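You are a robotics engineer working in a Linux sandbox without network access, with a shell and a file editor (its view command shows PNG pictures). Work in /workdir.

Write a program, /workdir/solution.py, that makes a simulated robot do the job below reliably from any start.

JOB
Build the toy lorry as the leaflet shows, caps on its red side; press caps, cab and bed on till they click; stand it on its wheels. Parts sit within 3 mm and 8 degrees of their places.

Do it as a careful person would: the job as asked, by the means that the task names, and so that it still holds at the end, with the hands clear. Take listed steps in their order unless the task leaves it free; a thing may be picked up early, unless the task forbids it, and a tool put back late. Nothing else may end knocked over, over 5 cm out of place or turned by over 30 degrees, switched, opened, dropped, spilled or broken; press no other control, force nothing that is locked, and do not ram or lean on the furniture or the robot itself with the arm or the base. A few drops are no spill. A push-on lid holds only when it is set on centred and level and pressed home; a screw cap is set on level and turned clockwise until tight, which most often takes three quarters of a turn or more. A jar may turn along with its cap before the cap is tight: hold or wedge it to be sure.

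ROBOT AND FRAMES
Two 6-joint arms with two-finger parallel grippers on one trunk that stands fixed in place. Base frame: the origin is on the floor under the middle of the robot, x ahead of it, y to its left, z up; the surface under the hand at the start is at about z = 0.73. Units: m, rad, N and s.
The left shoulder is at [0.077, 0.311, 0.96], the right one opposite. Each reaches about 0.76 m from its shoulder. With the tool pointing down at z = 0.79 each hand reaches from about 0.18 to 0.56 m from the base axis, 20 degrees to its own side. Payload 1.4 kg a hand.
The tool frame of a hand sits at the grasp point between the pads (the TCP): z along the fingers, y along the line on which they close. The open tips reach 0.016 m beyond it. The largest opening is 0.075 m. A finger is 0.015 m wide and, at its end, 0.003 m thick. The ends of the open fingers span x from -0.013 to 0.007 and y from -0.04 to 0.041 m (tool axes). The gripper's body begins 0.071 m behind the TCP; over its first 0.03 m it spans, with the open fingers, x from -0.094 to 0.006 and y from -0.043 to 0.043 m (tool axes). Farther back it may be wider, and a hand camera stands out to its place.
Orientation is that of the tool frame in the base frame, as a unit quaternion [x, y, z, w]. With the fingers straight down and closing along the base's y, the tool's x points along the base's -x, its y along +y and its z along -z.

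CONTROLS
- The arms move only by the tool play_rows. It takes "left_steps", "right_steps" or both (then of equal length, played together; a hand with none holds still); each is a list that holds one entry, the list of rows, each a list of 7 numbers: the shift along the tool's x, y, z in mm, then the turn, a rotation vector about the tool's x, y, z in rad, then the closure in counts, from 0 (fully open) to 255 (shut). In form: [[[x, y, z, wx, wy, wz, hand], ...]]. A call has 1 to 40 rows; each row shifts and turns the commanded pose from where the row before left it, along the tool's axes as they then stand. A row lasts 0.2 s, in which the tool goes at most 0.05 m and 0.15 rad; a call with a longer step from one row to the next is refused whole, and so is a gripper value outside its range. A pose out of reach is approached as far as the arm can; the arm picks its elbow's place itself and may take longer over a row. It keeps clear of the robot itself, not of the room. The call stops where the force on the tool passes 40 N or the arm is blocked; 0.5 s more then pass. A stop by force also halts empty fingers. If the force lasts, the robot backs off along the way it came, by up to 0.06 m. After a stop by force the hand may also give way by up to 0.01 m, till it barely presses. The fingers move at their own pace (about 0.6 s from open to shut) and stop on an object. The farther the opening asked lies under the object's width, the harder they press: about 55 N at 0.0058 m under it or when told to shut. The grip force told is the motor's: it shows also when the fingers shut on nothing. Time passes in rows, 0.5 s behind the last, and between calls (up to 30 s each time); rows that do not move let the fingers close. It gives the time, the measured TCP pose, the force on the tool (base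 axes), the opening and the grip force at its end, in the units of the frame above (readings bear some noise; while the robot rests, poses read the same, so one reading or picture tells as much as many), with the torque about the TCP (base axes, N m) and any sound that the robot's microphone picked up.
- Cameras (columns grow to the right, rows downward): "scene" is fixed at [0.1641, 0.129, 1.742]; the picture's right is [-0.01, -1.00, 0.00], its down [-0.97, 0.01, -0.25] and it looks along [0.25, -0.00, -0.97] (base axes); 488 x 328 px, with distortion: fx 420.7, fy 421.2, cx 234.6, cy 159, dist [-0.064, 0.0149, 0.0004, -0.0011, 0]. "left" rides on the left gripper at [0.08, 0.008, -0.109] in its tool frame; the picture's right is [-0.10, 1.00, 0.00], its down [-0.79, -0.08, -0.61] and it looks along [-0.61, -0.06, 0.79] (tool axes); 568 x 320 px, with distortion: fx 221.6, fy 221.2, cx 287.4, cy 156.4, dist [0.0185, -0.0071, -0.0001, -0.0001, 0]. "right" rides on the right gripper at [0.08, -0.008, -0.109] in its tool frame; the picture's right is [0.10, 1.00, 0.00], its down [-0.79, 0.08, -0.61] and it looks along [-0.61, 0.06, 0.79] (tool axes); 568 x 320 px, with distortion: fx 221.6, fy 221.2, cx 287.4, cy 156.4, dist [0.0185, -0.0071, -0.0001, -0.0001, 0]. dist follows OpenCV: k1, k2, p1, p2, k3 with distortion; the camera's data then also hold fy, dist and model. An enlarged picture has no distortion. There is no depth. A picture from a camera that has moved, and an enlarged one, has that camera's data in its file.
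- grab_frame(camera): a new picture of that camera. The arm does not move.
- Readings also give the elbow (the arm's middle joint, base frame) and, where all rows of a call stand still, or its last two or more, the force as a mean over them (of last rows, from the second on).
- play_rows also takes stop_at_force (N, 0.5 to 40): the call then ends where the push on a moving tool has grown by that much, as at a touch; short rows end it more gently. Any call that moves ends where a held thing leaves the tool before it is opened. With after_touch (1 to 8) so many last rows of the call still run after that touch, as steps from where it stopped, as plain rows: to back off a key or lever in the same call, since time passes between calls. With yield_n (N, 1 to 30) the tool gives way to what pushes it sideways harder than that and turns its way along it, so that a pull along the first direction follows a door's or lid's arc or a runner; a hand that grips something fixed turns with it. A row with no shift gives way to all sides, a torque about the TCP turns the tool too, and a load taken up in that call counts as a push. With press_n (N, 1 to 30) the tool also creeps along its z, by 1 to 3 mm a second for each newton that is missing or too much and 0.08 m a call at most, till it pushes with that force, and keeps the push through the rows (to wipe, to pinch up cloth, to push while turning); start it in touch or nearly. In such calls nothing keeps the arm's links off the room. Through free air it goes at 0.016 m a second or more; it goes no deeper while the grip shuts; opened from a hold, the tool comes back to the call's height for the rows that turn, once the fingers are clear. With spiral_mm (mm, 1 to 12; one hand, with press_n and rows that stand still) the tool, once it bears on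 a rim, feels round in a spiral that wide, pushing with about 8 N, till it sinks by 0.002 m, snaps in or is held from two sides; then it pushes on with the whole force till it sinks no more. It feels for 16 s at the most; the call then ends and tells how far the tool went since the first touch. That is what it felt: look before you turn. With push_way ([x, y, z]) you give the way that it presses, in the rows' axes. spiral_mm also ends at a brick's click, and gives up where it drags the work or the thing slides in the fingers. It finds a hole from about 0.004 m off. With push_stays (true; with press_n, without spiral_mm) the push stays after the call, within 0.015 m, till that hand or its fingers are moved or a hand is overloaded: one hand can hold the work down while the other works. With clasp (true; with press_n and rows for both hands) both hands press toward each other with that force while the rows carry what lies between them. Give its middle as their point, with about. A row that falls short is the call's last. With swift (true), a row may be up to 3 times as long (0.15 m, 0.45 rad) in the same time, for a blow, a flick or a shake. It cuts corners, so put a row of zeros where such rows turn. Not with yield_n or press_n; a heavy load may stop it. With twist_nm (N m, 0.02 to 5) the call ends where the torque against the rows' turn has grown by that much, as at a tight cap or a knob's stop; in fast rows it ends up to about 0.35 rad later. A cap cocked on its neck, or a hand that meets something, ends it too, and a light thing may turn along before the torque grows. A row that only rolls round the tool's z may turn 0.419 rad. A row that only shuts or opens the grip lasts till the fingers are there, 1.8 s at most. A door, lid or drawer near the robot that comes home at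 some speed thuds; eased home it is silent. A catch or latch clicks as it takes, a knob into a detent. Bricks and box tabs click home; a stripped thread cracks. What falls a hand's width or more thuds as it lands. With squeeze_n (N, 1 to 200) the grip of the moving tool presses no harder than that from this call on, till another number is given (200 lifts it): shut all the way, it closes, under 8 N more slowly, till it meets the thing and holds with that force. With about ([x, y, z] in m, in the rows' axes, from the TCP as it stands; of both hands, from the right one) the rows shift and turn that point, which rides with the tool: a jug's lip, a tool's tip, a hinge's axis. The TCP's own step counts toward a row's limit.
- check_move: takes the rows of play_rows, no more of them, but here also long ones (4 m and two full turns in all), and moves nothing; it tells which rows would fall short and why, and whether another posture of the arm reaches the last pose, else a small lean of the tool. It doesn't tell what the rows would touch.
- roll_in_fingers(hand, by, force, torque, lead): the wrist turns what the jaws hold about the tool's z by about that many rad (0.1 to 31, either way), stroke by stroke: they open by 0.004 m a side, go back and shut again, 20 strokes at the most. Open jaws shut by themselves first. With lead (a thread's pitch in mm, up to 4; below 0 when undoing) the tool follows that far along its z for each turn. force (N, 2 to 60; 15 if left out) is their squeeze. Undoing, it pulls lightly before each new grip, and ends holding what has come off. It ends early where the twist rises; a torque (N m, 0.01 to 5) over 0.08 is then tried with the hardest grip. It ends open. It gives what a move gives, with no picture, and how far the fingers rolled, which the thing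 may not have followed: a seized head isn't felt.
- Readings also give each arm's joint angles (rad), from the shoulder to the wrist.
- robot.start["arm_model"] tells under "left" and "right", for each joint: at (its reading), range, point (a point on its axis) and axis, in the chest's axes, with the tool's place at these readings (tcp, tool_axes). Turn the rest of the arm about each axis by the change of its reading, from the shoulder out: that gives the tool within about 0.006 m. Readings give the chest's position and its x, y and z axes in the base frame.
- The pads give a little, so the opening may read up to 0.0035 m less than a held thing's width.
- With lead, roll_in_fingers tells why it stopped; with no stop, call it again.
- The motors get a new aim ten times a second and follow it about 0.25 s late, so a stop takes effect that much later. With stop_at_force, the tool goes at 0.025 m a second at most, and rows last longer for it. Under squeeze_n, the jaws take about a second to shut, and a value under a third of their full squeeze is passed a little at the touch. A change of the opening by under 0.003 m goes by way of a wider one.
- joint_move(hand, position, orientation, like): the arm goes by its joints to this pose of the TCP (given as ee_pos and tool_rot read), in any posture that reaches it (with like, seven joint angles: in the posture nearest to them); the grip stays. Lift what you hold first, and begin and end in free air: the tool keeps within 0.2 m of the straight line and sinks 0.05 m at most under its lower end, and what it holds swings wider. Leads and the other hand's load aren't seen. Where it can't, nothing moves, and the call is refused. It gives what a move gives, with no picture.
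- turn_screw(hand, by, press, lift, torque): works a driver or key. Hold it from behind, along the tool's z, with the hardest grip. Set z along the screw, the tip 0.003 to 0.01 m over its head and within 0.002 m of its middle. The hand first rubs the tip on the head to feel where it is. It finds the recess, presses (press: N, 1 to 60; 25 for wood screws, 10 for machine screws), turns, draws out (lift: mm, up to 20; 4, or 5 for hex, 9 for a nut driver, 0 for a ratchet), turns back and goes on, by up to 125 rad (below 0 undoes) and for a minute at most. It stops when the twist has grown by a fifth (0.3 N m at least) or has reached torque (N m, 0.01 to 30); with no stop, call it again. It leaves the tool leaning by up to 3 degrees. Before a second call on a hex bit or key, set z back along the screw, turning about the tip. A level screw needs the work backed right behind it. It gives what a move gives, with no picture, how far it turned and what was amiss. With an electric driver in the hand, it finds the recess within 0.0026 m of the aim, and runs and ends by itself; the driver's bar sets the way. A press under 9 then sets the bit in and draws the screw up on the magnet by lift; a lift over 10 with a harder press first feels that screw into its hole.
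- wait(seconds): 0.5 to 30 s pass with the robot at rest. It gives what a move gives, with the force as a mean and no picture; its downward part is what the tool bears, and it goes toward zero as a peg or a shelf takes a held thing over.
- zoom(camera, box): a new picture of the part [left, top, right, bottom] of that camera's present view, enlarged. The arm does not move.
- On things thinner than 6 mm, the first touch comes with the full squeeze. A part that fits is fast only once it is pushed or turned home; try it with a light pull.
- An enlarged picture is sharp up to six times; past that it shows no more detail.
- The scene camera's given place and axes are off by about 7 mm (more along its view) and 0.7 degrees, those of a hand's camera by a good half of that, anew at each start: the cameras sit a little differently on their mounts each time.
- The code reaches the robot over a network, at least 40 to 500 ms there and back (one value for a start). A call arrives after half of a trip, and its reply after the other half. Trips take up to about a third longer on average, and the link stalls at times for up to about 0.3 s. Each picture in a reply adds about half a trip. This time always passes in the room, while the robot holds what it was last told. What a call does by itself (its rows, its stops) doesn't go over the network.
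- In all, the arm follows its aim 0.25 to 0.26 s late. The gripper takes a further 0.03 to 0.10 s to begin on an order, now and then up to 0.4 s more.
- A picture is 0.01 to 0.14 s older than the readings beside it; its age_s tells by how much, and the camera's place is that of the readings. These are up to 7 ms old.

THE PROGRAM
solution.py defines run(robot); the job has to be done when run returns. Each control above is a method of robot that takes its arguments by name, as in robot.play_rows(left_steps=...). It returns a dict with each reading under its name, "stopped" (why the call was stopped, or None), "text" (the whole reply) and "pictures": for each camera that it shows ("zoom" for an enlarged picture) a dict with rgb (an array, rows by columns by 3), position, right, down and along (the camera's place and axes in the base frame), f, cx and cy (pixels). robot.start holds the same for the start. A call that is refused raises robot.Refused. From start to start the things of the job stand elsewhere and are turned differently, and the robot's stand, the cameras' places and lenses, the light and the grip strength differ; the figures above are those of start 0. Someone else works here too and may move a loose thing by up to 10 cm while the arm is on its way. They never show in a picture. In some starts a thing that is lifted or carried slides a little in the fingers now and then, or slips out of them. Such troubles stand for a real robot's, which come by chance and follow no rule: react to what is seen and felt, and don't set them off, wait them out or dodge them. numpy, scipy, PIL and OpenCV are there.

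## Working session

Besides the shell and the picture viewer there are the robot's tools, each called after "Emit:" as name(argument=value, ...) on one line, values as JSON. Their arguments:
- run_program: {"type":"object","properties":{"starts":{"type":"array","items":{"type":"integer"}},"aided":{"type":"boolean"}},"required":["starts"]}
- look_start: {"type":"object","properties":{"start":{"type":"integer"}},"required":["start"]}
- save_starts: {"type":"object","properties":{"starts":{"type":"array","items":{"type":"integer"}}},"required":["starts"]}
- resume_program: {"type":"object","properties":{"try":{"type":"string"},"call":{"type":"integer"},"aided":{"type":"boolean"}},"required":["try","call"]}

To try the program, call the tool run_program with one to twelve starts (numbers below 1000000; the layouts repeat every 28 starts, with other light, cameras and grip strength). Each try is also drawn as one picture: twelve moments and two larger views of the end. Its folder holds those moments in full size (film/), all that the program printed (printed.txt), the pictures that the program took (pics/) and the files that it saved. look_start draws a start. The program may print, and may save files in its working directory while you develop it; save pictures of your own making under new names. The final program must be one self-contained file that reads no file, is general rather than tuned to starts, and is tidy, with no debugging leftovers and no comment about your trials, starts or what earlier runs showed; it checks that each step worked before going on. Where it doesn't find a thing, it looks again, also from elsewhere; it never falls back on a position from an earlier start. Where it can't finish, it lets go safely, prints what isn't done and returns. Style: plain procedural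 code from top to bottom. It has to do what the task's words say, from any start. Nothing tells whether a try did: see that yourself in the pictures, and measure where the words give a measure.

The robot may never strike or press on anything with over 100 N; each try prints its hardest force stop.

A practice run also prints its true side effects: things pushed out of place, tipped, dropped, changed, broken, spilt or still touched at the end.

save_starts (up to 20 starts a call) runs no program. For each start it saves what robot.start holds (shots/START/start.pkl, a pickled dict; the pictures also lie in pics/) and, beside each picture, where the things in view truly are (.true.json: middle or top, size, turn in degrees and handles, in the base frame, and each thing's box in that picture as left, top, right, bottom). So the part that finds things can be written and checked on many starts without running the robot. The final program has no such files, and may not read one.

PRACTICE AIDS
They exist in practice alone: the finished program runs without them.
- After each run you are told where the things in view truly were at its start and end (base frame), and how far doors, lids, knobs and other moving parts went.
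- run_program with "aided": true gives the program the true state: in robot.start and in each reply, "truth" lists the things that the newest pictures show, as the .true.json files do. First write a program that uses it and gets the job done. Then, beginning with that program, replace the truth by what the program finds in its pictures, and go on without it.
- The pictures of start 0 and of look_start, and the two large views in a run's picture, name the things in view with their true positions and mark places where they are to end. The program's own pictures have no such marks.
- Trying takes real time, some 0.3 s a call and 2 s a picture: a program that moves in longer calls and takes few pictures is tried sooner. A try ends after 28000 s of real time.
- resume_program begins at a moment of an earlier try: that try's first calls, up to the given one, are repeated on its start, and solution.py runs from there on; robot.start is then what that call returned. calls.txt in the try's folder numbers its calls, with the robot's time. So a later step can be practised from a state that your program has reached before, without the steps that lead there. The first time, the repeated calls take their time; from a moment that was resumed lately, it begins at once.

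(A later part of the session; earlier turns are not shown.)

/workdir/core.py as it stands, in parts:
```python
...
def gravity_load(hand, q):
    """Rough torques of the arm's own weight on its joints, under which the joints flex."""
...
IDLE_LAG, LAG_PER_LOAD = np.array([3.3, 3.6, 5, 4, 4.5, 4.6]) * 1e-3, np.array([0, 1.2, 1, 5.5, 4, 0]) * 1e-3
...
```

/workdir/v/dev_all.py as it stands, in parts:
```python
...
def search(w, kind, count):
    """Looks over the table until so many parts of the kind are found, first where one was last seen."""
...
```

```bash
cd /workdir && grep -H SLID runs/02[01]*/log.txt | sed 's/runs.//; s/.log.txt//' | cut -c1-130; grep -h -B3 -A3 'HEARD' runs/021*/log.txt | grep -E 'height|push' | cut -c1-100 | head -30
```

```text
020_start0: 485   598 SLID cab [-2.8 -0.   0.3  0.  -5.4 -0.1] 0.93/4.9 -> 1.00/0.9
020_start0: 633   770 SLID bed [ 0.3  0.1  1.1 -0.3  1.2  0.2] 0.85/0.8 -> 0.96/0.5
020_start0: 634   770 SLID bed [-0.   0.  -1.8  0.  -1.1 -0.1] 0.99/4.5 -> 0.98/0.5
020_start4: 117   146 SLID spacer [ 0.8 -0.1 -4.2 -0.4  1.5  0.1] 0.51/3.0 -> 0.88/1.2
020_start4: 265   336 SLID spacer [-0.1  0.  -2.7 -0.9  1.   0. ] 1.00/3.2 -> 0.92/1.1
020_start9: 424   521 SLID cab [-0.6  0.2  2.6 -0.2 -2.4 -0. ] 0.96/3.6 -> 0.97/0.9
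020_start9: 687   842 SLID cab [ 0.6  0.5 -0.7 -1.1  1.  -0. ] 0.93/4.9 -> 1.00/1.8
020_start9: 771   953 SLID cab [-0.1 -0.1  2.6  0.1 -2.2  0.1] 0.85/6.6 -> 0.99/0.7
021_start1: 151   241 SLID wheel [-0.1  0.3 -1.8 -0.8  0.1  0.3] 0.74/4.0 -> 0.73/1.1
021_start1: 277   390 SLID chassis [ 0.4  0.   2.1  0.1 -0.8 -0.2] 0.99/3.4 -> 0.98/0.6
021_start10: 133   162 SLID spacer [ 0.1 -0.2 -3.2 -0.1  0.8  0. ] 1.00/3.8 -> 1.00/0.9
021_start10: 261   316 SLID spacer [ 0.5 -0.  -3.8 -0.3  0.9  0.3] 1.00/3.9 -> 0.95/1.0
021_start10: 440   497 SLID cap [-0.1 -0.1  1.8  0.   6.6 -0. ] 0.70/0.1 -> 0.90/0.8
021_start10: 443   499 SLID cap [ -0.5  -0.1  -1.1  -0.  -11.3  -0.1] 0.75/0.7 -> 0.97/1.2
021_start10: 455   507 SLID cap [ 1.2  0.3  0.2  0.  11.3 -0.1] 0.60/1.4 -> 0.72/1.5
021_start10: 585   654 SLID bed [ 0.9  0.1  1.2 -0.   0.6  0.2] 1.00/3.9 -> 1.00/0.4
021_start2: 132   186 SLID spacer [-2.1 -0.  -0.5  0.  -0.1 -0. ] 1.00/3.5 -> 1.00/0.5
021_start2: 300   386 SLID wheel [-0.4  0.3  0.3 -0.4 -0.3  1.5] 0.99/3.3 -> 0.96/1.6
021_start2: 478   590 SLID chassis [-1.2 -0.   0.2  0.2 -2.2  0.1] 0.84/3.2 -> 0.83/0.4
021_start7: 210   302 SLID spacer [-0.2  0.2 -2.2  0.   1.6  0.1] 1.00/3.4 -> 1.00/0.7
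021_start7: 238   337 SLID spacer [ 0.1  0.1 -2.5  0.3  3.3 -0.1] 0.97/3.5 -> 0.98/0.8
021_start7: 266   373 SLID wheel [-1.3 -0.1  0.4  1.1 -0.4  0.1] 0.80/3.5 -> 0.79/1.1
 407   466  push 0 F [-0.5 -0.2 -0.1] at [  3.2 -13.9 113.2]
 416   473  height 0.4 of 10.5 side [ 1.1 -0. ] F [-3.  -2.3  2.9]
 417   474  push 0 F [-2.6  0.  -1.2] at [ -0.8   1.  102.9]
 418   476  push 0 F [-1.  -0.4 -1.5] at [ -1.1   1.1 103. ]
 505   552  height 0.6 of 10.5 side [3.  0.7] F [ 1.1 -0.7  7.5]
 506   553  push 0 F [-2.4 -0.9  0.8] at [  0.2  -1.4 103.2]
 507   554  push 0 F [-1.2 -0.9  0.7] at [  0.2  -0.5 103.1]
 565   627  height 0.9 of 7.0 side [0.3 0.9] F [ 0.6 -0.4  2.4]
 566   628  push 0 F [-1.8 -0.7  0.7] at [51.7  0.4 19.4]
 567   630  push 0 F [-1.   0.3  0.3] at [51.5  0.4 19.3]
 595   661  height 0.6 of 7.0 side [-0.6  0.1] F [-1.6 -2.1  3.2]
 596   662  push 0 F [-0.3 -0.4  1.2] at [-33.4  -0.3  19.4]
 597   663  push 0 F [-0.7 -1.1  1.1] at [-33.5  -0.4  19.4]
 397   496  push 0 F [-2.8 -1.  -0.8] at [  3.2 -16.2 113.5]
 403   502  height 0.5 of 10.5 side [ 0.1 -0.5] F [ 0.9 -0.8  6.1]
 404   503  push 0 F [-0.7 -1.6  1.5] at [ -1.    0.5 102.7]
 405   504  push 0 F [-0.6  0.4  0.7] at [ -1.3   0.7 102.7]
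 452   555  push 0 F [1.8 1.2 0.7] at [  6.  -14.1 111.8]
 458   560  height 0.2 of 10.5 side [1.1 2.9] F [1.8 0.8 3.4]
 459   561  push 0 F [-2.2 -1.  -1.1] at [  1.1   0.1 101.2]
 460   562  push 0 F [-2.1 -0.5 -0.1] at [  0.3   0.7 101.3]
 514   638  height -0.1 of 7.0 side [1.2 0.4] F [-1.  -0.1  2.3]
 515   640  push 0 F [-1.4 -1.1  0. ] at [52.7  1.7 18.4]
 516   641  push 0 F [-1.8 -0.5  0.2] at [52.8  1.9 18.4]
 342   471  height 0.0 of 10.5 side [2.7 0.7] F [2.2 2.6 3.5]
 343   472  push 0 F [-2.8 -2.7 -1.9] at [ -0.   -0.6 101.7]
 344   473  push 0 F [-1.7 -1.1 -0.4] at [  0.   -0.6 101.8]
```

```bash
cd /workdir && cat > t_fric.py <<'E'
from core import *
import glob,sys
np.set_printoptions(precision=2,suppress=True,linewidth=200)
def load(pat):
    out={}
    for f in sorted(glob.glob('runs/%s/moves.txt'%pat)):
        D=np.loadtxt(f); out[f.split('/')[1]]=D
    return out
if __name__=='__main__':
  for name,D in load('021*').items():
    for h in (0,1):
        R=D[D[:,1]==h]; q0,a0,a1,a,q,F=R[:,4:10],R[:,10:16],R[:,16:22],R[:,22:28],R[:,28:34],R[:,34:37]
        lag=np.array([IDLE_LAG+LAG_PER_LOAD*abs(gravity_load('left',x)) for x in q])
        s=''
        for j in range(6):
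            d=(q-q0)[:,j]; ok=(abs(F[:,2])<4)&(abs(d)<0.15)&(abs(a-q).max(1)<0.05)
            p=((a-q)/lag)[ok&(d>0.003),j]; m=((a-q)/lag)[ok&(d<-0.003),j]
            s+=' | %+.2f(%.2f) %+.2f(%.2f)'%(np.median(p),p.std(),np.median(m),m.std()) if len(p)>3 and len(m)>3 else ' | -'
        print(name[4:],h,s)
E
python3 t_fric.py
```

```text
start1 0  | +0.95(0.71) -0.92(0.66) | +0.63(0.55) -0.80(0.59) | +0.56(0.80) -0.93(0.87) | +1.18(1.71) -1.36(1.32) | +0.13(1.41) -0.03(1.04) | -0.35(1.63) -0.79(1.96)
start1 1  | +1.89(1.57) -0.41(1.57) | +0.68(0.93) -1.23(0.77) | +0.70(1.06) -1.00(1.37) | +1.68(1.41) -0.17(1.20) | +0.41(1.31) -1.35(1.48) | +0.46(2.69) -0.80(3.18)
start10 0  | +1.47(0.99) -0.47(0.72) | +0.80(0.43) -1.05(0.63) | +1.01(0.89) -0.28(1.04) | -0.64(1.39) -1.71(1.35) | +1.43(1.40) -0.15(1.36) | +0.47(1.18) -0.88(1.04)
start10 1  | +0.33(0.81) -0.58(0.64) | +0.66(0.77) -1.19(0.84) | +0.52(1.70) -0.62(1.34) | +1.02(1.16) -0.96(1.52) | +0.54(0.84) -0.65(0.88) | +0.64(1.11) -1.01(1.07)
start2 0  | +0.43(0.80) -1.67(0.95) | +0.54(0.65) -0.94(0.73) | +0.62(0.92) -0.18(1.25) | +0.37(1.42) -0.46(1.03) | +0.26(0.90) -1.41(0.95) | +1.30(1.19) -0.93(0.85)
start2 1  | +0.92(0.62) -1.44(0.75) | +0.81(0.27) -0.90(0.68) | +0.40(0.94) -1.09(0.63) | +1.14(1.08) -1.31(0.98) | +0.96(1.21) -1.22(1.00) | +0.62(0.75) -1.46(1.24)
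start5 0  | +1.15(0.90) -0.58(0.80) | +0.94(0.45) -0.93(0.61) | +0.22(0.90) -1.05(1.12) | +0.56(1.37) -0.67(1.23) | +0.58(0.75) -0.47(0.82) | +0.06(1.31) -1.17(0.85)
start5 1  | +1.22(0.33) -0.61(1.07) | +0.67(0.32) -0.96(0.66) | +0.35(0.71) -1.15(0.43) | +1.41(1.50) -1.39(1.17) | -0.30(1.02) +0.46(1.36) | -0.20(1.32) +0.33(1.54)
start6 0  | +1.78(0.99) +0.05(0.83) | +0.46(0.86) -1.52(0.69) | +0.77(0.70) -0.81(0.86) | +1.94(2.08) -0.01(1.29) | +0.32(0.97) -0.18(0.75) | +0.20(1.20) +0.45(1.19)
start6 1  | +1.03(1.47) -1.18(1.62) | +0.77(0.85) -0.16(0.99) | +0.81(1.41) -0.99(1.08) | +2.00(1.62) -0.53(1.23) | -0.01(1.02) -0.61(0.99) | +1.25(1.08) -0.40(1.31)
start7 0  | +0.50(1.21) -0.40(0.38) | +0.75(0.38) -1.02(0.81) | +0.03(1.17) +0.13(1.38) | +0.19(1.17) -1.00(1.24) | +0.85(1.06) +0.08(0.77) | +1.36(1.32) -0.88(1.32)
start7 1  | +0.05(0.72) -2.84(1.70) | +0.91(0.26) -1.05(0.68) | +0.83(0.81) -1.29(0.74) | +0.72(0.97) -1.64(1.10) | +0.42(0.95) -1.56(0.85) | +0.43(1.46) -1.08(1.81)
```

```bash
cd /workdir && cat > /tmp/a.py <<'E'
import sys; sys.path.insert(0,'/workdir')
from t_fric import *
D=load('021_start10')['021_start10']
np.set_printoptions(precision=0,suppress=True,linewidth=220,formatter={'float':lambda x:'%4.0f'%x})
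R=D[D[:,1]==1]
for r in R[(R[:,0]>185)&(R[:,0]<245)]:
    q0,a0,a1,a,q,F=r[4:10],r[10:16],r[16:22],r[22:28],r[28:34],r[34:37]
    print('%d n%2d'%(r[0],r[2]),'da',np.clip((a-a0)*1e3,-999,999),'dq',np.clip((q-q0)*1e3,-999,999),'a-q',(a-q)*1e3,'lag',(IDLE_LAG+LAG_PER_LOAD*abs(gravity_load('left',q)))*1e3)
R=D[D[:,1]==0]
for r in R[(R[:,0]>420)&(R[:,0]<459)]:
    q0,a0,a1,a,q,F=r[4:10],r[10:16],r[16:22],r[22:28],r[28:34],r[34:37]
    print('%d n%2d'%(r[0],r[2]),'da',np.clip((a-a0)*1e3,-999,999),'dq',np.clip((q-q0)*1e3,-999,999),'a-q',(a-q)*1e3,'lag',(IDLE_LAG+LAG_PER_LOAD*abs(gravity_load('left',q)))*1e3)
E
python3 /tmp/a.py
```

```text
190 n 2 da [   0    0    0    0    0    0] dq [   1    0   -0   -2    1    2] a-q [   4   -4   -5    2    4    5] lag [   3   10   10    6    5    5]
191 n19 da [-999  752 -112 -723  122  362] dq [-999  740 -122 -705  120  356] a-q [  -1    8    5  -16    6   11] lag [   3   16   10    7    5    5]
194 n 4 da [   1   55   66 -115   13    3] dq [   2   52   60 -121   11    7] a-q [   2   14    8   -9   10    9] lag [   3   16   10    7    5    5]
196 n 3 da [   1   47    9  -51    4  -16] dq [  -1   49    8  -53    4   -1] a-q [   6   14    5   -4   12   -5] lag [   3   16   10    7    5    5]
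198 n 1 da [   1   12  -12   -9    2   -3] dq [   5   18   -2   -2   10   -4] a-q [   2   11  -10   -7    6   -3] lag [   3   16    9    7    5    5]
199 n 1 da [  -7  -32    1   -6  -19    9] dq [  -4   -2   -6   -4   -8    2] a-q [  -1  -19   -3   -9   -5    4] lag [   3   16   10    7    5    5]
200 n 1 da [   7   -4   20   -2   -2   -0] dq [   4   -1    3   -5   -2   -0] a-q [   3  -22   14   -6   -4    4] lag [   3   16   10    7    5    5]
201 n 1 da [  -0   -3    4   15    0    0] dq [  -1   -5   12   14   -1    0] a-q [   4  -20    6   -5   -3    4] lag [   3   16    9    7    5    5]
203 n 1 da [   1   33  -24  -15   10    0] dq [   1    4  -12  -17    8    0] a-q [   3   12  -10    0    1    5] lag [   3   16   10    7    5    5]
204 n 2 da [   0    0    0    0    0    0] dq [  -1    0    0   -0   -0   -1] a-q [   4   12  -10    1    1    6] lag [   3   16   10    7    5    5]
205 n 5 da [   0 -108  -32  121   -0    0] dq [   0  -70  -37  122   -2   -0] a-q [   4  -27   -5   -1    4    6] lag [   3   16   10    7    5    5]
208 n19 da [ 999 -625   25  875  -46 -546] dq [ 999 -607   -2  878  -47 -539] a-q [  15  -18   26   -3    0   -7] lag [   3   10   10    6    5    5]
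214 n21 da [-999  559 -444  118   10  999] dq [-999  550 -442  118   14  999] a-q [   1    8   -3    1   -3   12] lag [   3   15   10    5    5    5]
217 n 2 da [   0    0    0    0    0    0] dq [  -1    3   -5    2    1   -1] a-q [   0    5    1    1   -3   12] lag [   3   15   10    5    5    5]
218 n 8 da [-109  156  406 -873  101 -999] dq [-107  139  406 -869   91 -999] a-q [  -2   21    1   -3    7   -3] lag [   3   16   10    7    5    5]
221 n 4 da [  -6   76   30 -105   13   -8] dq [  -7   88   23  -92    9   -8] a-q [  -2   11    7  -18    9   -4] lag [   3   16   10    7    5    5]
223 n 2 da [   0   35   19  -69    4   -0] dq [   0   37    6  -71    9   -0] a-q [  -2   11   17  -16    4   -3] lag [   3   16   10    7    5    5]
225 n 1 da [   0   11   13  -12  -13    1] dq [  -1   15   10  -11   -4   -2] a-q [  -0   10   17  -16   -2   -0] lag [   3   16    9    7    5    5]
227 n 2 da [   0    0    0    0    0    0] dq [  -1    2    2   -4   -1   -0] a-q [   1   12   10   -9    1   -1] lag [   3   16    9    7    5    5]
228 n 5 da [   0 -110  -49  130   -0    0] dq [   3  -73  -28  116    1   -0] a-q [  -2  -25  -12    5    0   -1] lag [   3   16   10    7    5    5]
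230 n19 da [ -28  237  154 -999 -658  999] dq [ -30  211  144 -999 -660  999] a-q [  -0    4   -6  -15    3    8] lag [   3   17    9   11    5    5]
233 n 2 da [  -0   33   -6  -28   -1   -1] dq [  -1   28   -3  -12   -0   -2] a-q [  -0    7  -10  -26    2    6] lag [   3   17    9   11    5    5]
235 n 1 da [  -1   37  -14  -36   -5    0] dq [  -0   34   -7  -36    2   -1] a-q [  -2   11  -18  -24   -6    6] lag [   3   17    9   11    5    5]
237 n 1 da [  -2   21  -14  -12   -9    1] dq [  -2   21  -15   -6   -8    1] a-q [  -2   12  -17  -29   -5    5] lag [   3   17    9   11    5    5]
239 n 3 da [  -1   69  -26  -43   -2   -0] dq [  -2   72  -32  -46   -6   -1] a-q [  -3   11  -13  -24   -2    5] lag [   3   17    9   11    5    5]
240 n 7 da [   2  225 -127  -87    5    1] dq [  -2  222 -127  -91   -3   -1] a-q [   1   14  -13  -20    6    8] lag [   3   17    9   11    5    5]
241 n 2 da [  -1  -14   13   20   -6   -8] dq [   1   -0    1   -0    3   -0] a-q [  -1    0   -1    0   -3    0] lag [   3   17    9   11    5    5]
242 n 2 da [   0    0    0    0    0    0] dq [  -1    0   -0    0   -1    0] a-q [   0    0   -0    0   -2    0] lag [   3   17    9   11    5    5]
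243 n11 da [ -45 -339  319   22  -45   -0] dq [ -41 -324  316   12  -38   -1] a-q [  -4  -15    4   10   -9    1] lag [   3   16    9   11    5    5]
422 n 2 da [   0    0    0    0    0    0] dq [   1   -1    1   -2   -1    2] a-q [   3    5    3   -6   10    1] lag [   3   17   10    6    5    5]
423 n 7 da [  21 -397  999 -999   60   19] dq [  17 -413  999 -999   57   25] a-q [   7   21   10  -34   13   -5] lag [   3   13    9    9    5    5]
426 n 4 da [   4  124    4 -141    0  -10] dq [   3  126    5 -134    1   -2] a-q [   8   15    9  -36   12  -13] lag [   3   13    9    9    5    5]
428 n 1 da [   1   29    5  -44  -17   -5] dq [   5   25    9  -56   -5   -0] a-q [   4   15    8  -25   -1  -17] lag [   3   13    8    9    5    5]
430 n 1 da [ -10   19  -19  -11    9   -2] dq [  -2   21   -2  -13    3   -2] a-q [  -2   13   -6  -25    9  -13] lag [   3   14    8    9    5    5]
432 n 1 da [  -2  -26   16   31    5   15] dq [   2   -6    3   18    7    6] a-q [  -4  -11    8   -9    9   -1] lag [   3   14    8    9    5    5]
433 n 1 da [  -4   25   -0  -17  -13   -8] dq [  -5    2    0   -3   -9   -3] a-q [  -3   12    7  -23    5   -6] lag [   3   14    8    9    5    5]
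434 n 1 da [   7   -0   -1  -10    9   -1] dq [   1   -0    0   -2    1    0] a-q [   4   12    6  -32   13   -7] lag [   3   14    8    9    5    5]
435 n 1 da [   1    0   -1   -8    7   -1] dq [   3    1    2  -12    6    2] a-q [   2   11    4  -27   14  -10] lag [   3   14    8    9    5    5]
436 n 2 da [   0    0    0    0    0    0] dq [  -0    0   -2    4    1   -1] a-q [   2   11    6  -31   12   -9] lag [   3   14    8    9    5    5]
437 n 4 da [   0 -125  -16  140    0    0] dq [  -0 -104   -6  122   -1   -1] a-q [   2  -10   -5  -14   13   -8] lag [   3   13    9    9    5    5]
439 n 7 da [ 167   64 -724  674  -97  -84] dq [ 159   29 -707  663  -91  -74] a-q [  11   21  -19    0    7  -16] lag [   3   16   11    9    5    5]
442 n 2 da [  11 -103  300 -378   -4   -4] dq [   8  -65  275 -354   -7   -6] a-q [  13  -21   12  -26    8  -13] lag [   3   15   10   10    5    5]
444 n 2 da [   5  144 -301  375    7    1] dq [   5  106 -277  351   -1   -2] a-q [  13   13   -8   -2   14   -9] lag [   3   16   11    9    5    5]
446 n 1 da [  -0    5   35  -38    7   16] dq [   1    1   19  -25    5    7] a-q [  11   13   15  -22   15    1] lag [   3   16   11    9    5    5]
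448 n 1 da [ -14  -32  -30   37    3   -8] dq [  -4   -4  -13   31    5    1] a-q [   2  -17    1  -17   14   -9] lag [   3   16   11    9    5    5]
450 n 1 da [  -1    1   32  -40    1   -1] dq [   1   -3    9  -26    1    3] a-q [   2  -16   28  -32   16  -10] lag [   3   16   11    9    5    5]
452 n 1 da [  -1   -7    6   37   -0   -3] dq [   0   -3   25   15   -2   -3] a-q [   2  -23   12  -10   16   -9] lag [   3   16   10    9    5    5]
454 n 1 da [  -0   38  -26  -34    1   12] dq [   2    0  -11  -21   -0    6] a-q [   0   12   -2  -20   16   -1] lag [   3   16   11    9    5    5]
456 n 2 da [  -2 -115  307 -398  -21    2] dq [  -2  -84  292 -396  -12    5] a-q [   2  -23   19  -25    7   -3] lag [   3   15   10   10    5    5]
457 n 1 da [  -0   -7    6  -10    7   -5] dq [   1   -5    2    1    9    1] a-q [   1  -24   23  -35    5   -9] lag [   3   15   10   10    5    5]
458 n 3 da [  -1   73   29  -71  -11   -3] dq [  -0   27   39  -94   -3    0] a-q [  -0   21   13  -12   -3  -12] lag [   3   15   10   10    5    5]
```

```bash
cd /workdir && cat > t_stat.py <<'E'
import glob,sys,re,collections
import numpy as np
np.set_printoptions(precision=1,suppress=True,linewidth=200)
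tries=collections.defaultdict(list); sett=[]; held=collections.defaultdict(list); errs=collections.defaultdict(list)
for pat in sys.argv[1:]:
  for f in sorted(glob.glob('runs/%s/log.txt'%pat)):
    k=None; last=None
    for l in open(f):
        p=l.split()
        if len(p)<3: continue
        if p[2]=='PUT': k=p[3]+'>'+p[5]; tries[k].append(0)
        if p[2]=='PICK': k=None; pk=p[3]
        if p[2]=='in' and 'err[' in l: last=np.array(re.search(r'err\[(.*?)\]',l)[1].split(),float)
        if p[2]=='height':
            tries[k][-1]+=1
            if last is not None: errs[k].append(np.hypot(*last[:2]))
        if p[2]=='settled':
            v=np.array(re.search(r'\[(.*?)\]',l)[1].split(),float); sett.append((int(p[3]),np.hypot(*v[:2]),k is not None))
        if p[2]=='held': held[pk].append(np.array(re.search(r'\[(.*?)\]',l)[1].split(),float))
for k,v in tries.items(): print(k,dict(sorted(collections.Counter(v).items())),'err',np.percentile(errs[k],[50,90,100]) if errs[k] else '')
S=np.array(sett); P=S[S[:,2]==1]
print('settle calls',np.bincount(P[:,0].astype(int)),'miss',np.percentile(P[:,1],[50,90,100]))
for k,v in held.items(): print('held',k,len(v),np.mean(v,0),np.std(v,0),abs(np.array(v)).max(0))
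E
python3 t_stat.py '021*' '020_start[04]'
```

```text
wheel>axle {1: 25, 2: 1} err [1.  1.6 3.1]
spacer>axle {1: 26, 2: 2, 3: 1} err [1.  1.6 3.2]
chassis>jig {0: 2, 1: 8} err [1.3 3.  3.3]
cap>axle {1: 7, 2: 1, 4: 2} err [1.7 2.6 3. ]
cap>table {0: 1} err 
chassis>table {0: 4} err 
cab>chassis {0: 1, 1: 2, 4: 1, 5: 1, 6: 2} err [ 3.4 23.8 30.5]
bed>chassis {1: 2, 3: 1} err [2.8 3.6 3.9]
cab>table {0: 4} err 
settle calls [34 20 22 14 23] miss [0.7 1.3 3.5]
held wheel 26 [ 0.   0.  -0.1] [1.  0.1 0.7] [2.3 0.2 2. ]
held spacer 29 [-0.1  0.  -1.5] [1.  0.1 1.1] [2.3 0.2 4.5]
held chassis 14 [ 0.1 -0.  -0.6] [1.1 0.1 1.1] [2.7 0.2 2.7]
held cap 10 [-0.2 -0.  -0.5] [1.  0.1 0.5] [1.6 0.1 1.4]
held cab 8 [-0.4  0.  -0.3] [0.9 0.1 0.7] [2.5 0.1 1.2]
held bed 3 [-0.3  0.  -0.3] [1.  0.1 0.9] [1.7 0.1 1. ]
```

```bash
cd /workdir && cat > /tmp/a.py <<'E'
import sys; sys.path.insert(0,'/workdir')
from t_fric import *
rows=[[] for _ in range(6)]
for name,D in load('021*').items():
  for h in (0,1):
    R=D[D[:,1]==h]; prev=np.zeros(6); mem=np.full((2,6),np.nan); memq=np.zeros((2,6,6)); 
    for r in R:
        q0,a0,a1,a,q,F=r[4:10],r[10:16],r[16:22],r[22:28],r[28:34],r[34:37]
        L=IDLE_LAG+LAG_PER_LOAD*abs(gravity_load('left',q)); d=q-q0; da=a-a0
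        if abs(d).max()>0.45: mem[:]=np.nan
        for j in range(6):
            way=np.sign(a[j]-a1[j]) if r[2]>1 else np.sign(da[j])
            if abs(d[j])>0.003 and way==np.sign(d[j]) and abs(F[2])<4 and abs(a-q).max()<0.05:
                k=int(way>0)
                if abs(d).max()<0.45 and prev[j]!=0 and abs(a0-q0).max()<0.05:
                    rows[j].append((way,prev[j],(a0-q0)[j],(a-q)[j],L[j],abs(d[j]),mem[k,j]))
                mem[k,j]=(a-q)[j]; prev[j]=way
            elif abs(d[j])>0.003 or abs(da[j])>0.006: prev[j]=0
for j in range(6):
    X=np.array(rows[j])
    for rev in (0,1):
        Y=X[(X[:,0]!=X[:,1])==rev]; way,_,e0,e1,L,d,m=Y.T
        A=np.c_[way*L,e0]; c=np.linalg.lstsq(A,e1,rcond=None)[0]
        cur=(1.1*way*L+0.25*e0) if rev else e0
        ok=np.isfinite(m); B=np.c_[way*L,e0,m][ok]; c2=np.linalg.lstsq(B,e1[ok],rcond=None)[0]
        print('j%d rev%d n%4d'%(j+1,rev,len(Y)),'coef',c,'rms %.1f cur %.1f'%(np.std(e1-A@c)*1e3,np.sqrt(np.mean((e1-cur)**2))*1e3),'| with mem n',ok.sum(),c2,'%.1f vs %.1f'%(np.std(e1[ok]-B@c2)*1e3,np.std((e1-A@c)[ok])*1e3))
E
python3 /tmp/a.py; for f in runs/021*/log.txt runs/020_start[04]/log.txt; do awk -v f=$f '/PUT cap on axle/{p=1;n=0;s=""} p{s=s"\n"substr($0,1,150)} /height/{n++} /STEP|PUT cap on table/{if(p&&n>1)print f s; p=0}' $f; done | grep -v 'push 0'
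```

```text
j1 rev0 n 116 coef [0.63 0.45] rms 3.1 cur 4.4 | with mem n 116 [0.6  0.29 0.2 ] 3.1 vs 3.1
j1 rev1 n 122 coef [1.09 0.41] rms 3.6 cur 3.7 | with mem n 35 [0.42 0.19 0.44] 2.6 vs 2.9
j2 rev0 n 347 coef [0.31 0.61] rms 4.9 cur 5.7 | with mem n 347 [0.27 0.11 0.54] 4.7 vs 4.9
j2 rev1 n 172 coef [1.18 0.34] rms 7.9 cur 8.2 | with mem n 73 [0.74 0.19 0.32] 9.2 vs 9.7
j3 rev0 n 331 coef [0.34 0.49] rms 7.7 cur 9.5 | with mem n 331 [0.33 0.35 0.16] 7.7 vs 7.7
j3 rev1 n 222 coef [1.16 0.37] rms 8.3 cur 8.4 | with mem n 99 [1.15 0.42 0.08] 8.3 vs 8.4
j4 rev0 n 430 coef [0.49 0.53] rms 7.3 cur 8.4 | with mem n 430 [0.46 0.31 0.24] 7.3 vs 7.3
j4 rev1 n 204 coef [1.22 0.51] rms 8.5 cur 9.0 | with mem n 106 [0.86 0.58 0.08] 8.4 vs 8.9
j5 rev0 n 111 coef [-0.    0.74] rms 2.9 cur 3.8 | with mem n 111 [0.01 0.39 0.41] 2.7 vs 2.9
j5 rev1 n  94 coef [0.62 0.33] rms 2.8 cur 3.8 | with mem n 38 [0.76 0.54 0.02] 2.2 vs 2.5
j6 rev0 n 103 coef [-0.53  0.82] rms 4.5 cur 6.2 | with mem n 103 [-0.53  0.73  0.1 ] 4.5 vs 4.5
j6 rev1 n  82 coef [0.9 0.6] rms 4.2 cur 5.2 | with mem n 23 [ 0.95  0.54 -0.03] 3.1 vs 3.2
runs/021_start10/log.txt
 395   455 PUT cap on axle
 397   457  at lean 20 q [17. 50. 48. 62.  0.  1.] | whe+0.67/0.5 whe+0.94/1.3 whe+0.95/0.5 cap+1.00/0.3 spa-0.00/0.0 cha+0.84/1.3
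 400   459  in h32 miss [2.3 1.3 5.9]  err[-1.4 -0.4  1.6] tilt1/0 | whe+0.98/1.2 cap+0.95/0.3 cha+1.00/1.2
 404   462  in h15 miss [-0.   0.4  1.4]  err[-0.9 -0.6  1. ] tilt1/0 | whe+0.95/1.6 cap+0.95/0.4 cha+1.00/0.7
 404   462  settled 0 [-0.   0.4  0.4]
 405   464  height 9.0 of 10.5 side [13.5  5.4] F [ 1.4 -0.1  8.7]
 406   464  push 7 F [-1.8 -1.1  5.6] at [  3.4 -13.9 110.7]
 411   468  in h15 miss [-0.2 -0.4 -3.3]  err[-0.7 -1.6  0.8] tilt0/1 | whe+0.95/1.8 cap+0.88/0.2 cha+1.00/0.6
 415   472  settled 4 [2.1 0.8 2.9]
 416   473 HEARD heard: snap
 416   473  height 0.4 of 10.5 side [ 1.1 -0. ] F [-3.  -2.3  2.9]
 421   478 STEP 12 fit_on_axle cap 1 0.1015 cpu 80
runs/021_start2/log.txt
 365   463 PUT cap on axle
 367   466  at lean 20 q [17. 53. 43. 67. -0.  4.] | whe-0.53/0.1 whe+1.00/0.6 bed+1.00/0.7 whe+0.92/0.3 cap+0.89/0.3 cha+0.82/1.0
 370   468  in h32 miss [-2.6 -2.3  1.1]  err[-1.2 -0.8  1.4] tilt1/0 | whe+0.99/1.4 cap+1.00/0.2 cha+1.00/1.3
 374   472  in h15 miss [ 0.  -1.  -2.6]  err[-2.  -0.2  1.1] tilt1/0 | whe+0.97/0.9 cap+0.98/0.2 cha+1.00/0.7
 376   474  settled 2 [-0.5  0.3 -0.6]
 377   475  height 9.3 of 10.5 side [12.3  3.2] F [ 1.5 -0.2  6.1]
 378   476  push 7 F [-1.6 -0.7  5.3] at [  2.  -13.8 110.2]
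 383   481  in h15 miss [-1.9  1.4  1.2]  err[-2.1 -1.5  1.3] tilt1/0 | whe+0.98/1.5 cap+0.98/0.2 cha+1.00/0.8
 385   483  settled 2 [0.9 0.  1. ]
 386   484  height 9.0 of 10.5 side [13.6  3.8] F [ 1.6 -0.1  6.6]
 387   486  push 7 F [-0.3 -0.1  6. ] at [  2.8 -14.6 110.5]
 392   490  in h15 miss [-1.1  0.5 -4.7]  err[-1.8 -1.7  2.2] tilt1/0 | whe+0.96/1.9 cap+0.98/0.1 cha+1.00/1.2
 394   492  settled 2 [ 0.2 -0.2 -0.3]
 395   494  height 9.2 of 10.5 side [14.6  3.1] F [2.1 0.3 7.5]
 396   495  push 7 F [-1.3  0.3  5.8] at [  2.6 -15.3 110.3]
 401   499  in h15 miss [-1.6  0.8 -2.7]  err[-2.2 -2.   1.2] tilt1/1 | whe+0.96/2.1 cap+0.98/0.1 cha+1.00/1.1
 402   500  settled 1 [ 0.3 -0.4  1.3]
 403   502 HEARD heard: snap
 403   502  height 0.5 of 10.5 side [ 0.1 -0.5] F [ 0.9 -0.8  6.1]
 408   507 STEP 12 fit_on_axle cap 1 0.1015 cpu 74
runs/021_start2/log.txt
 422   521 PUT cap on axle
 424   525  at lean 31 q [28. 52. 47. 53. -1. -0.] | whe+0.90/1.5 cap+1.00/0.2 cha+1.00/1.4
 427   527  in h32 miss [-2.8  0.7  2.8]  err[-0.9 -1.8  1.7] tilt1/1 | whe+0.96/1.8 cap+0.97/0.5
 431   530  in h15 miss [ 0.3 -0.  -0.2]  err[-1.1 -2.   0.7] tilt1/1 | whe+0.98/1.2 cap+0.90/0.5
 431   530  settled 0 [ 0.3 -0.  -1.2]
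 432   532  height 8.1 of 10.5 side [10.8  7.4] F [ 1.  -1.5  5.3]
 433   533  push 7 F [ 0.3 -0.6  6.6] at [  5.5 -11.9 109.1]
 438   538  in h15 miss [-0.4  0.5 -0.7]  err[-0.4 -2.5  1.2] tilt1/1 | whe+0.95/2.1 cap+0.86/0.6
 438   538  settled 0 [-0.4  0.5 -1.7]
 439   539  height 8.5 of 10.5 side [8.1 5. ] F [ 0.  -0.6  4.2]
 440   541  push 7 F [1.8 1.6 8.7] at [  3.8 -10.6 109.5]
 445   546  in h15 miss [-1.9 -0.6 -3.6]  err[-0.8 -1.4  0.2] tilt1/1 | whe+0.97/0.9 cap+0.91/0.1
 449   550  settled 4 [0.4 0.8 0.6]
 450   551  height 8.0 of 10.5 side [12.2  6.9] F [ 0.8 -0.4  5.2]
 451   553  push 7 F [-0.9 -0.8  7.3] at [  5.6 -13.5 109. ]
 456   557  in h15 miss [-1.3 -0.9 -1.4]  err[-0.4 -2.   1. ] tilt1/1 | whe+0.94/1.3 cap+0.96/0.4
 457   559  settled 1 [0.2 1.1 0.8]
 458   560 HEARD heard: snap
 458   560  height 0.2 of 10.5 side [1.1 2.9] F [1.8 0.8 3.4]
 463   566 STEP 13 stand_lorry cpu 80
```

```bash
cd /workdir; ls; wc -l src/*.py
```

```text
__pycache__
an1.py
an2.py
an3.py
build.py
core.py
kin0.py
lib.py
meas.py
mont.py
p_a.py
p_b.py
p_c.py
p_stiff.py
p_survey.py
pics
runs
shots
solution.py
src
src_bak1
start0
t_cal.py
t_col.py
t_det.py
t_dim.py
t_fing.py
t_fing2.py
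t_fric.py
t_lag.py
t_lag2.py
t_list.py
t_m.py
t_off.py
t_plan.py
t_rect.py
t_replay.py
t_stand.py
t_stat.py
t_stiff.py
t_why.py
v
  157 src/10_geometry.py
   92 src/20_shapes.py
  182 src/30_filter.py
  195 src/40_vision.py
  108 src/50_motion.py
  125 src/55_room.py
  298 src/60_looking.py
  104 src/65_survey.py
  269 src/70_planning.py
  178 src/80_handling.py
  171 src/90_run.py
  119 src/dev.py
 1998 total
```

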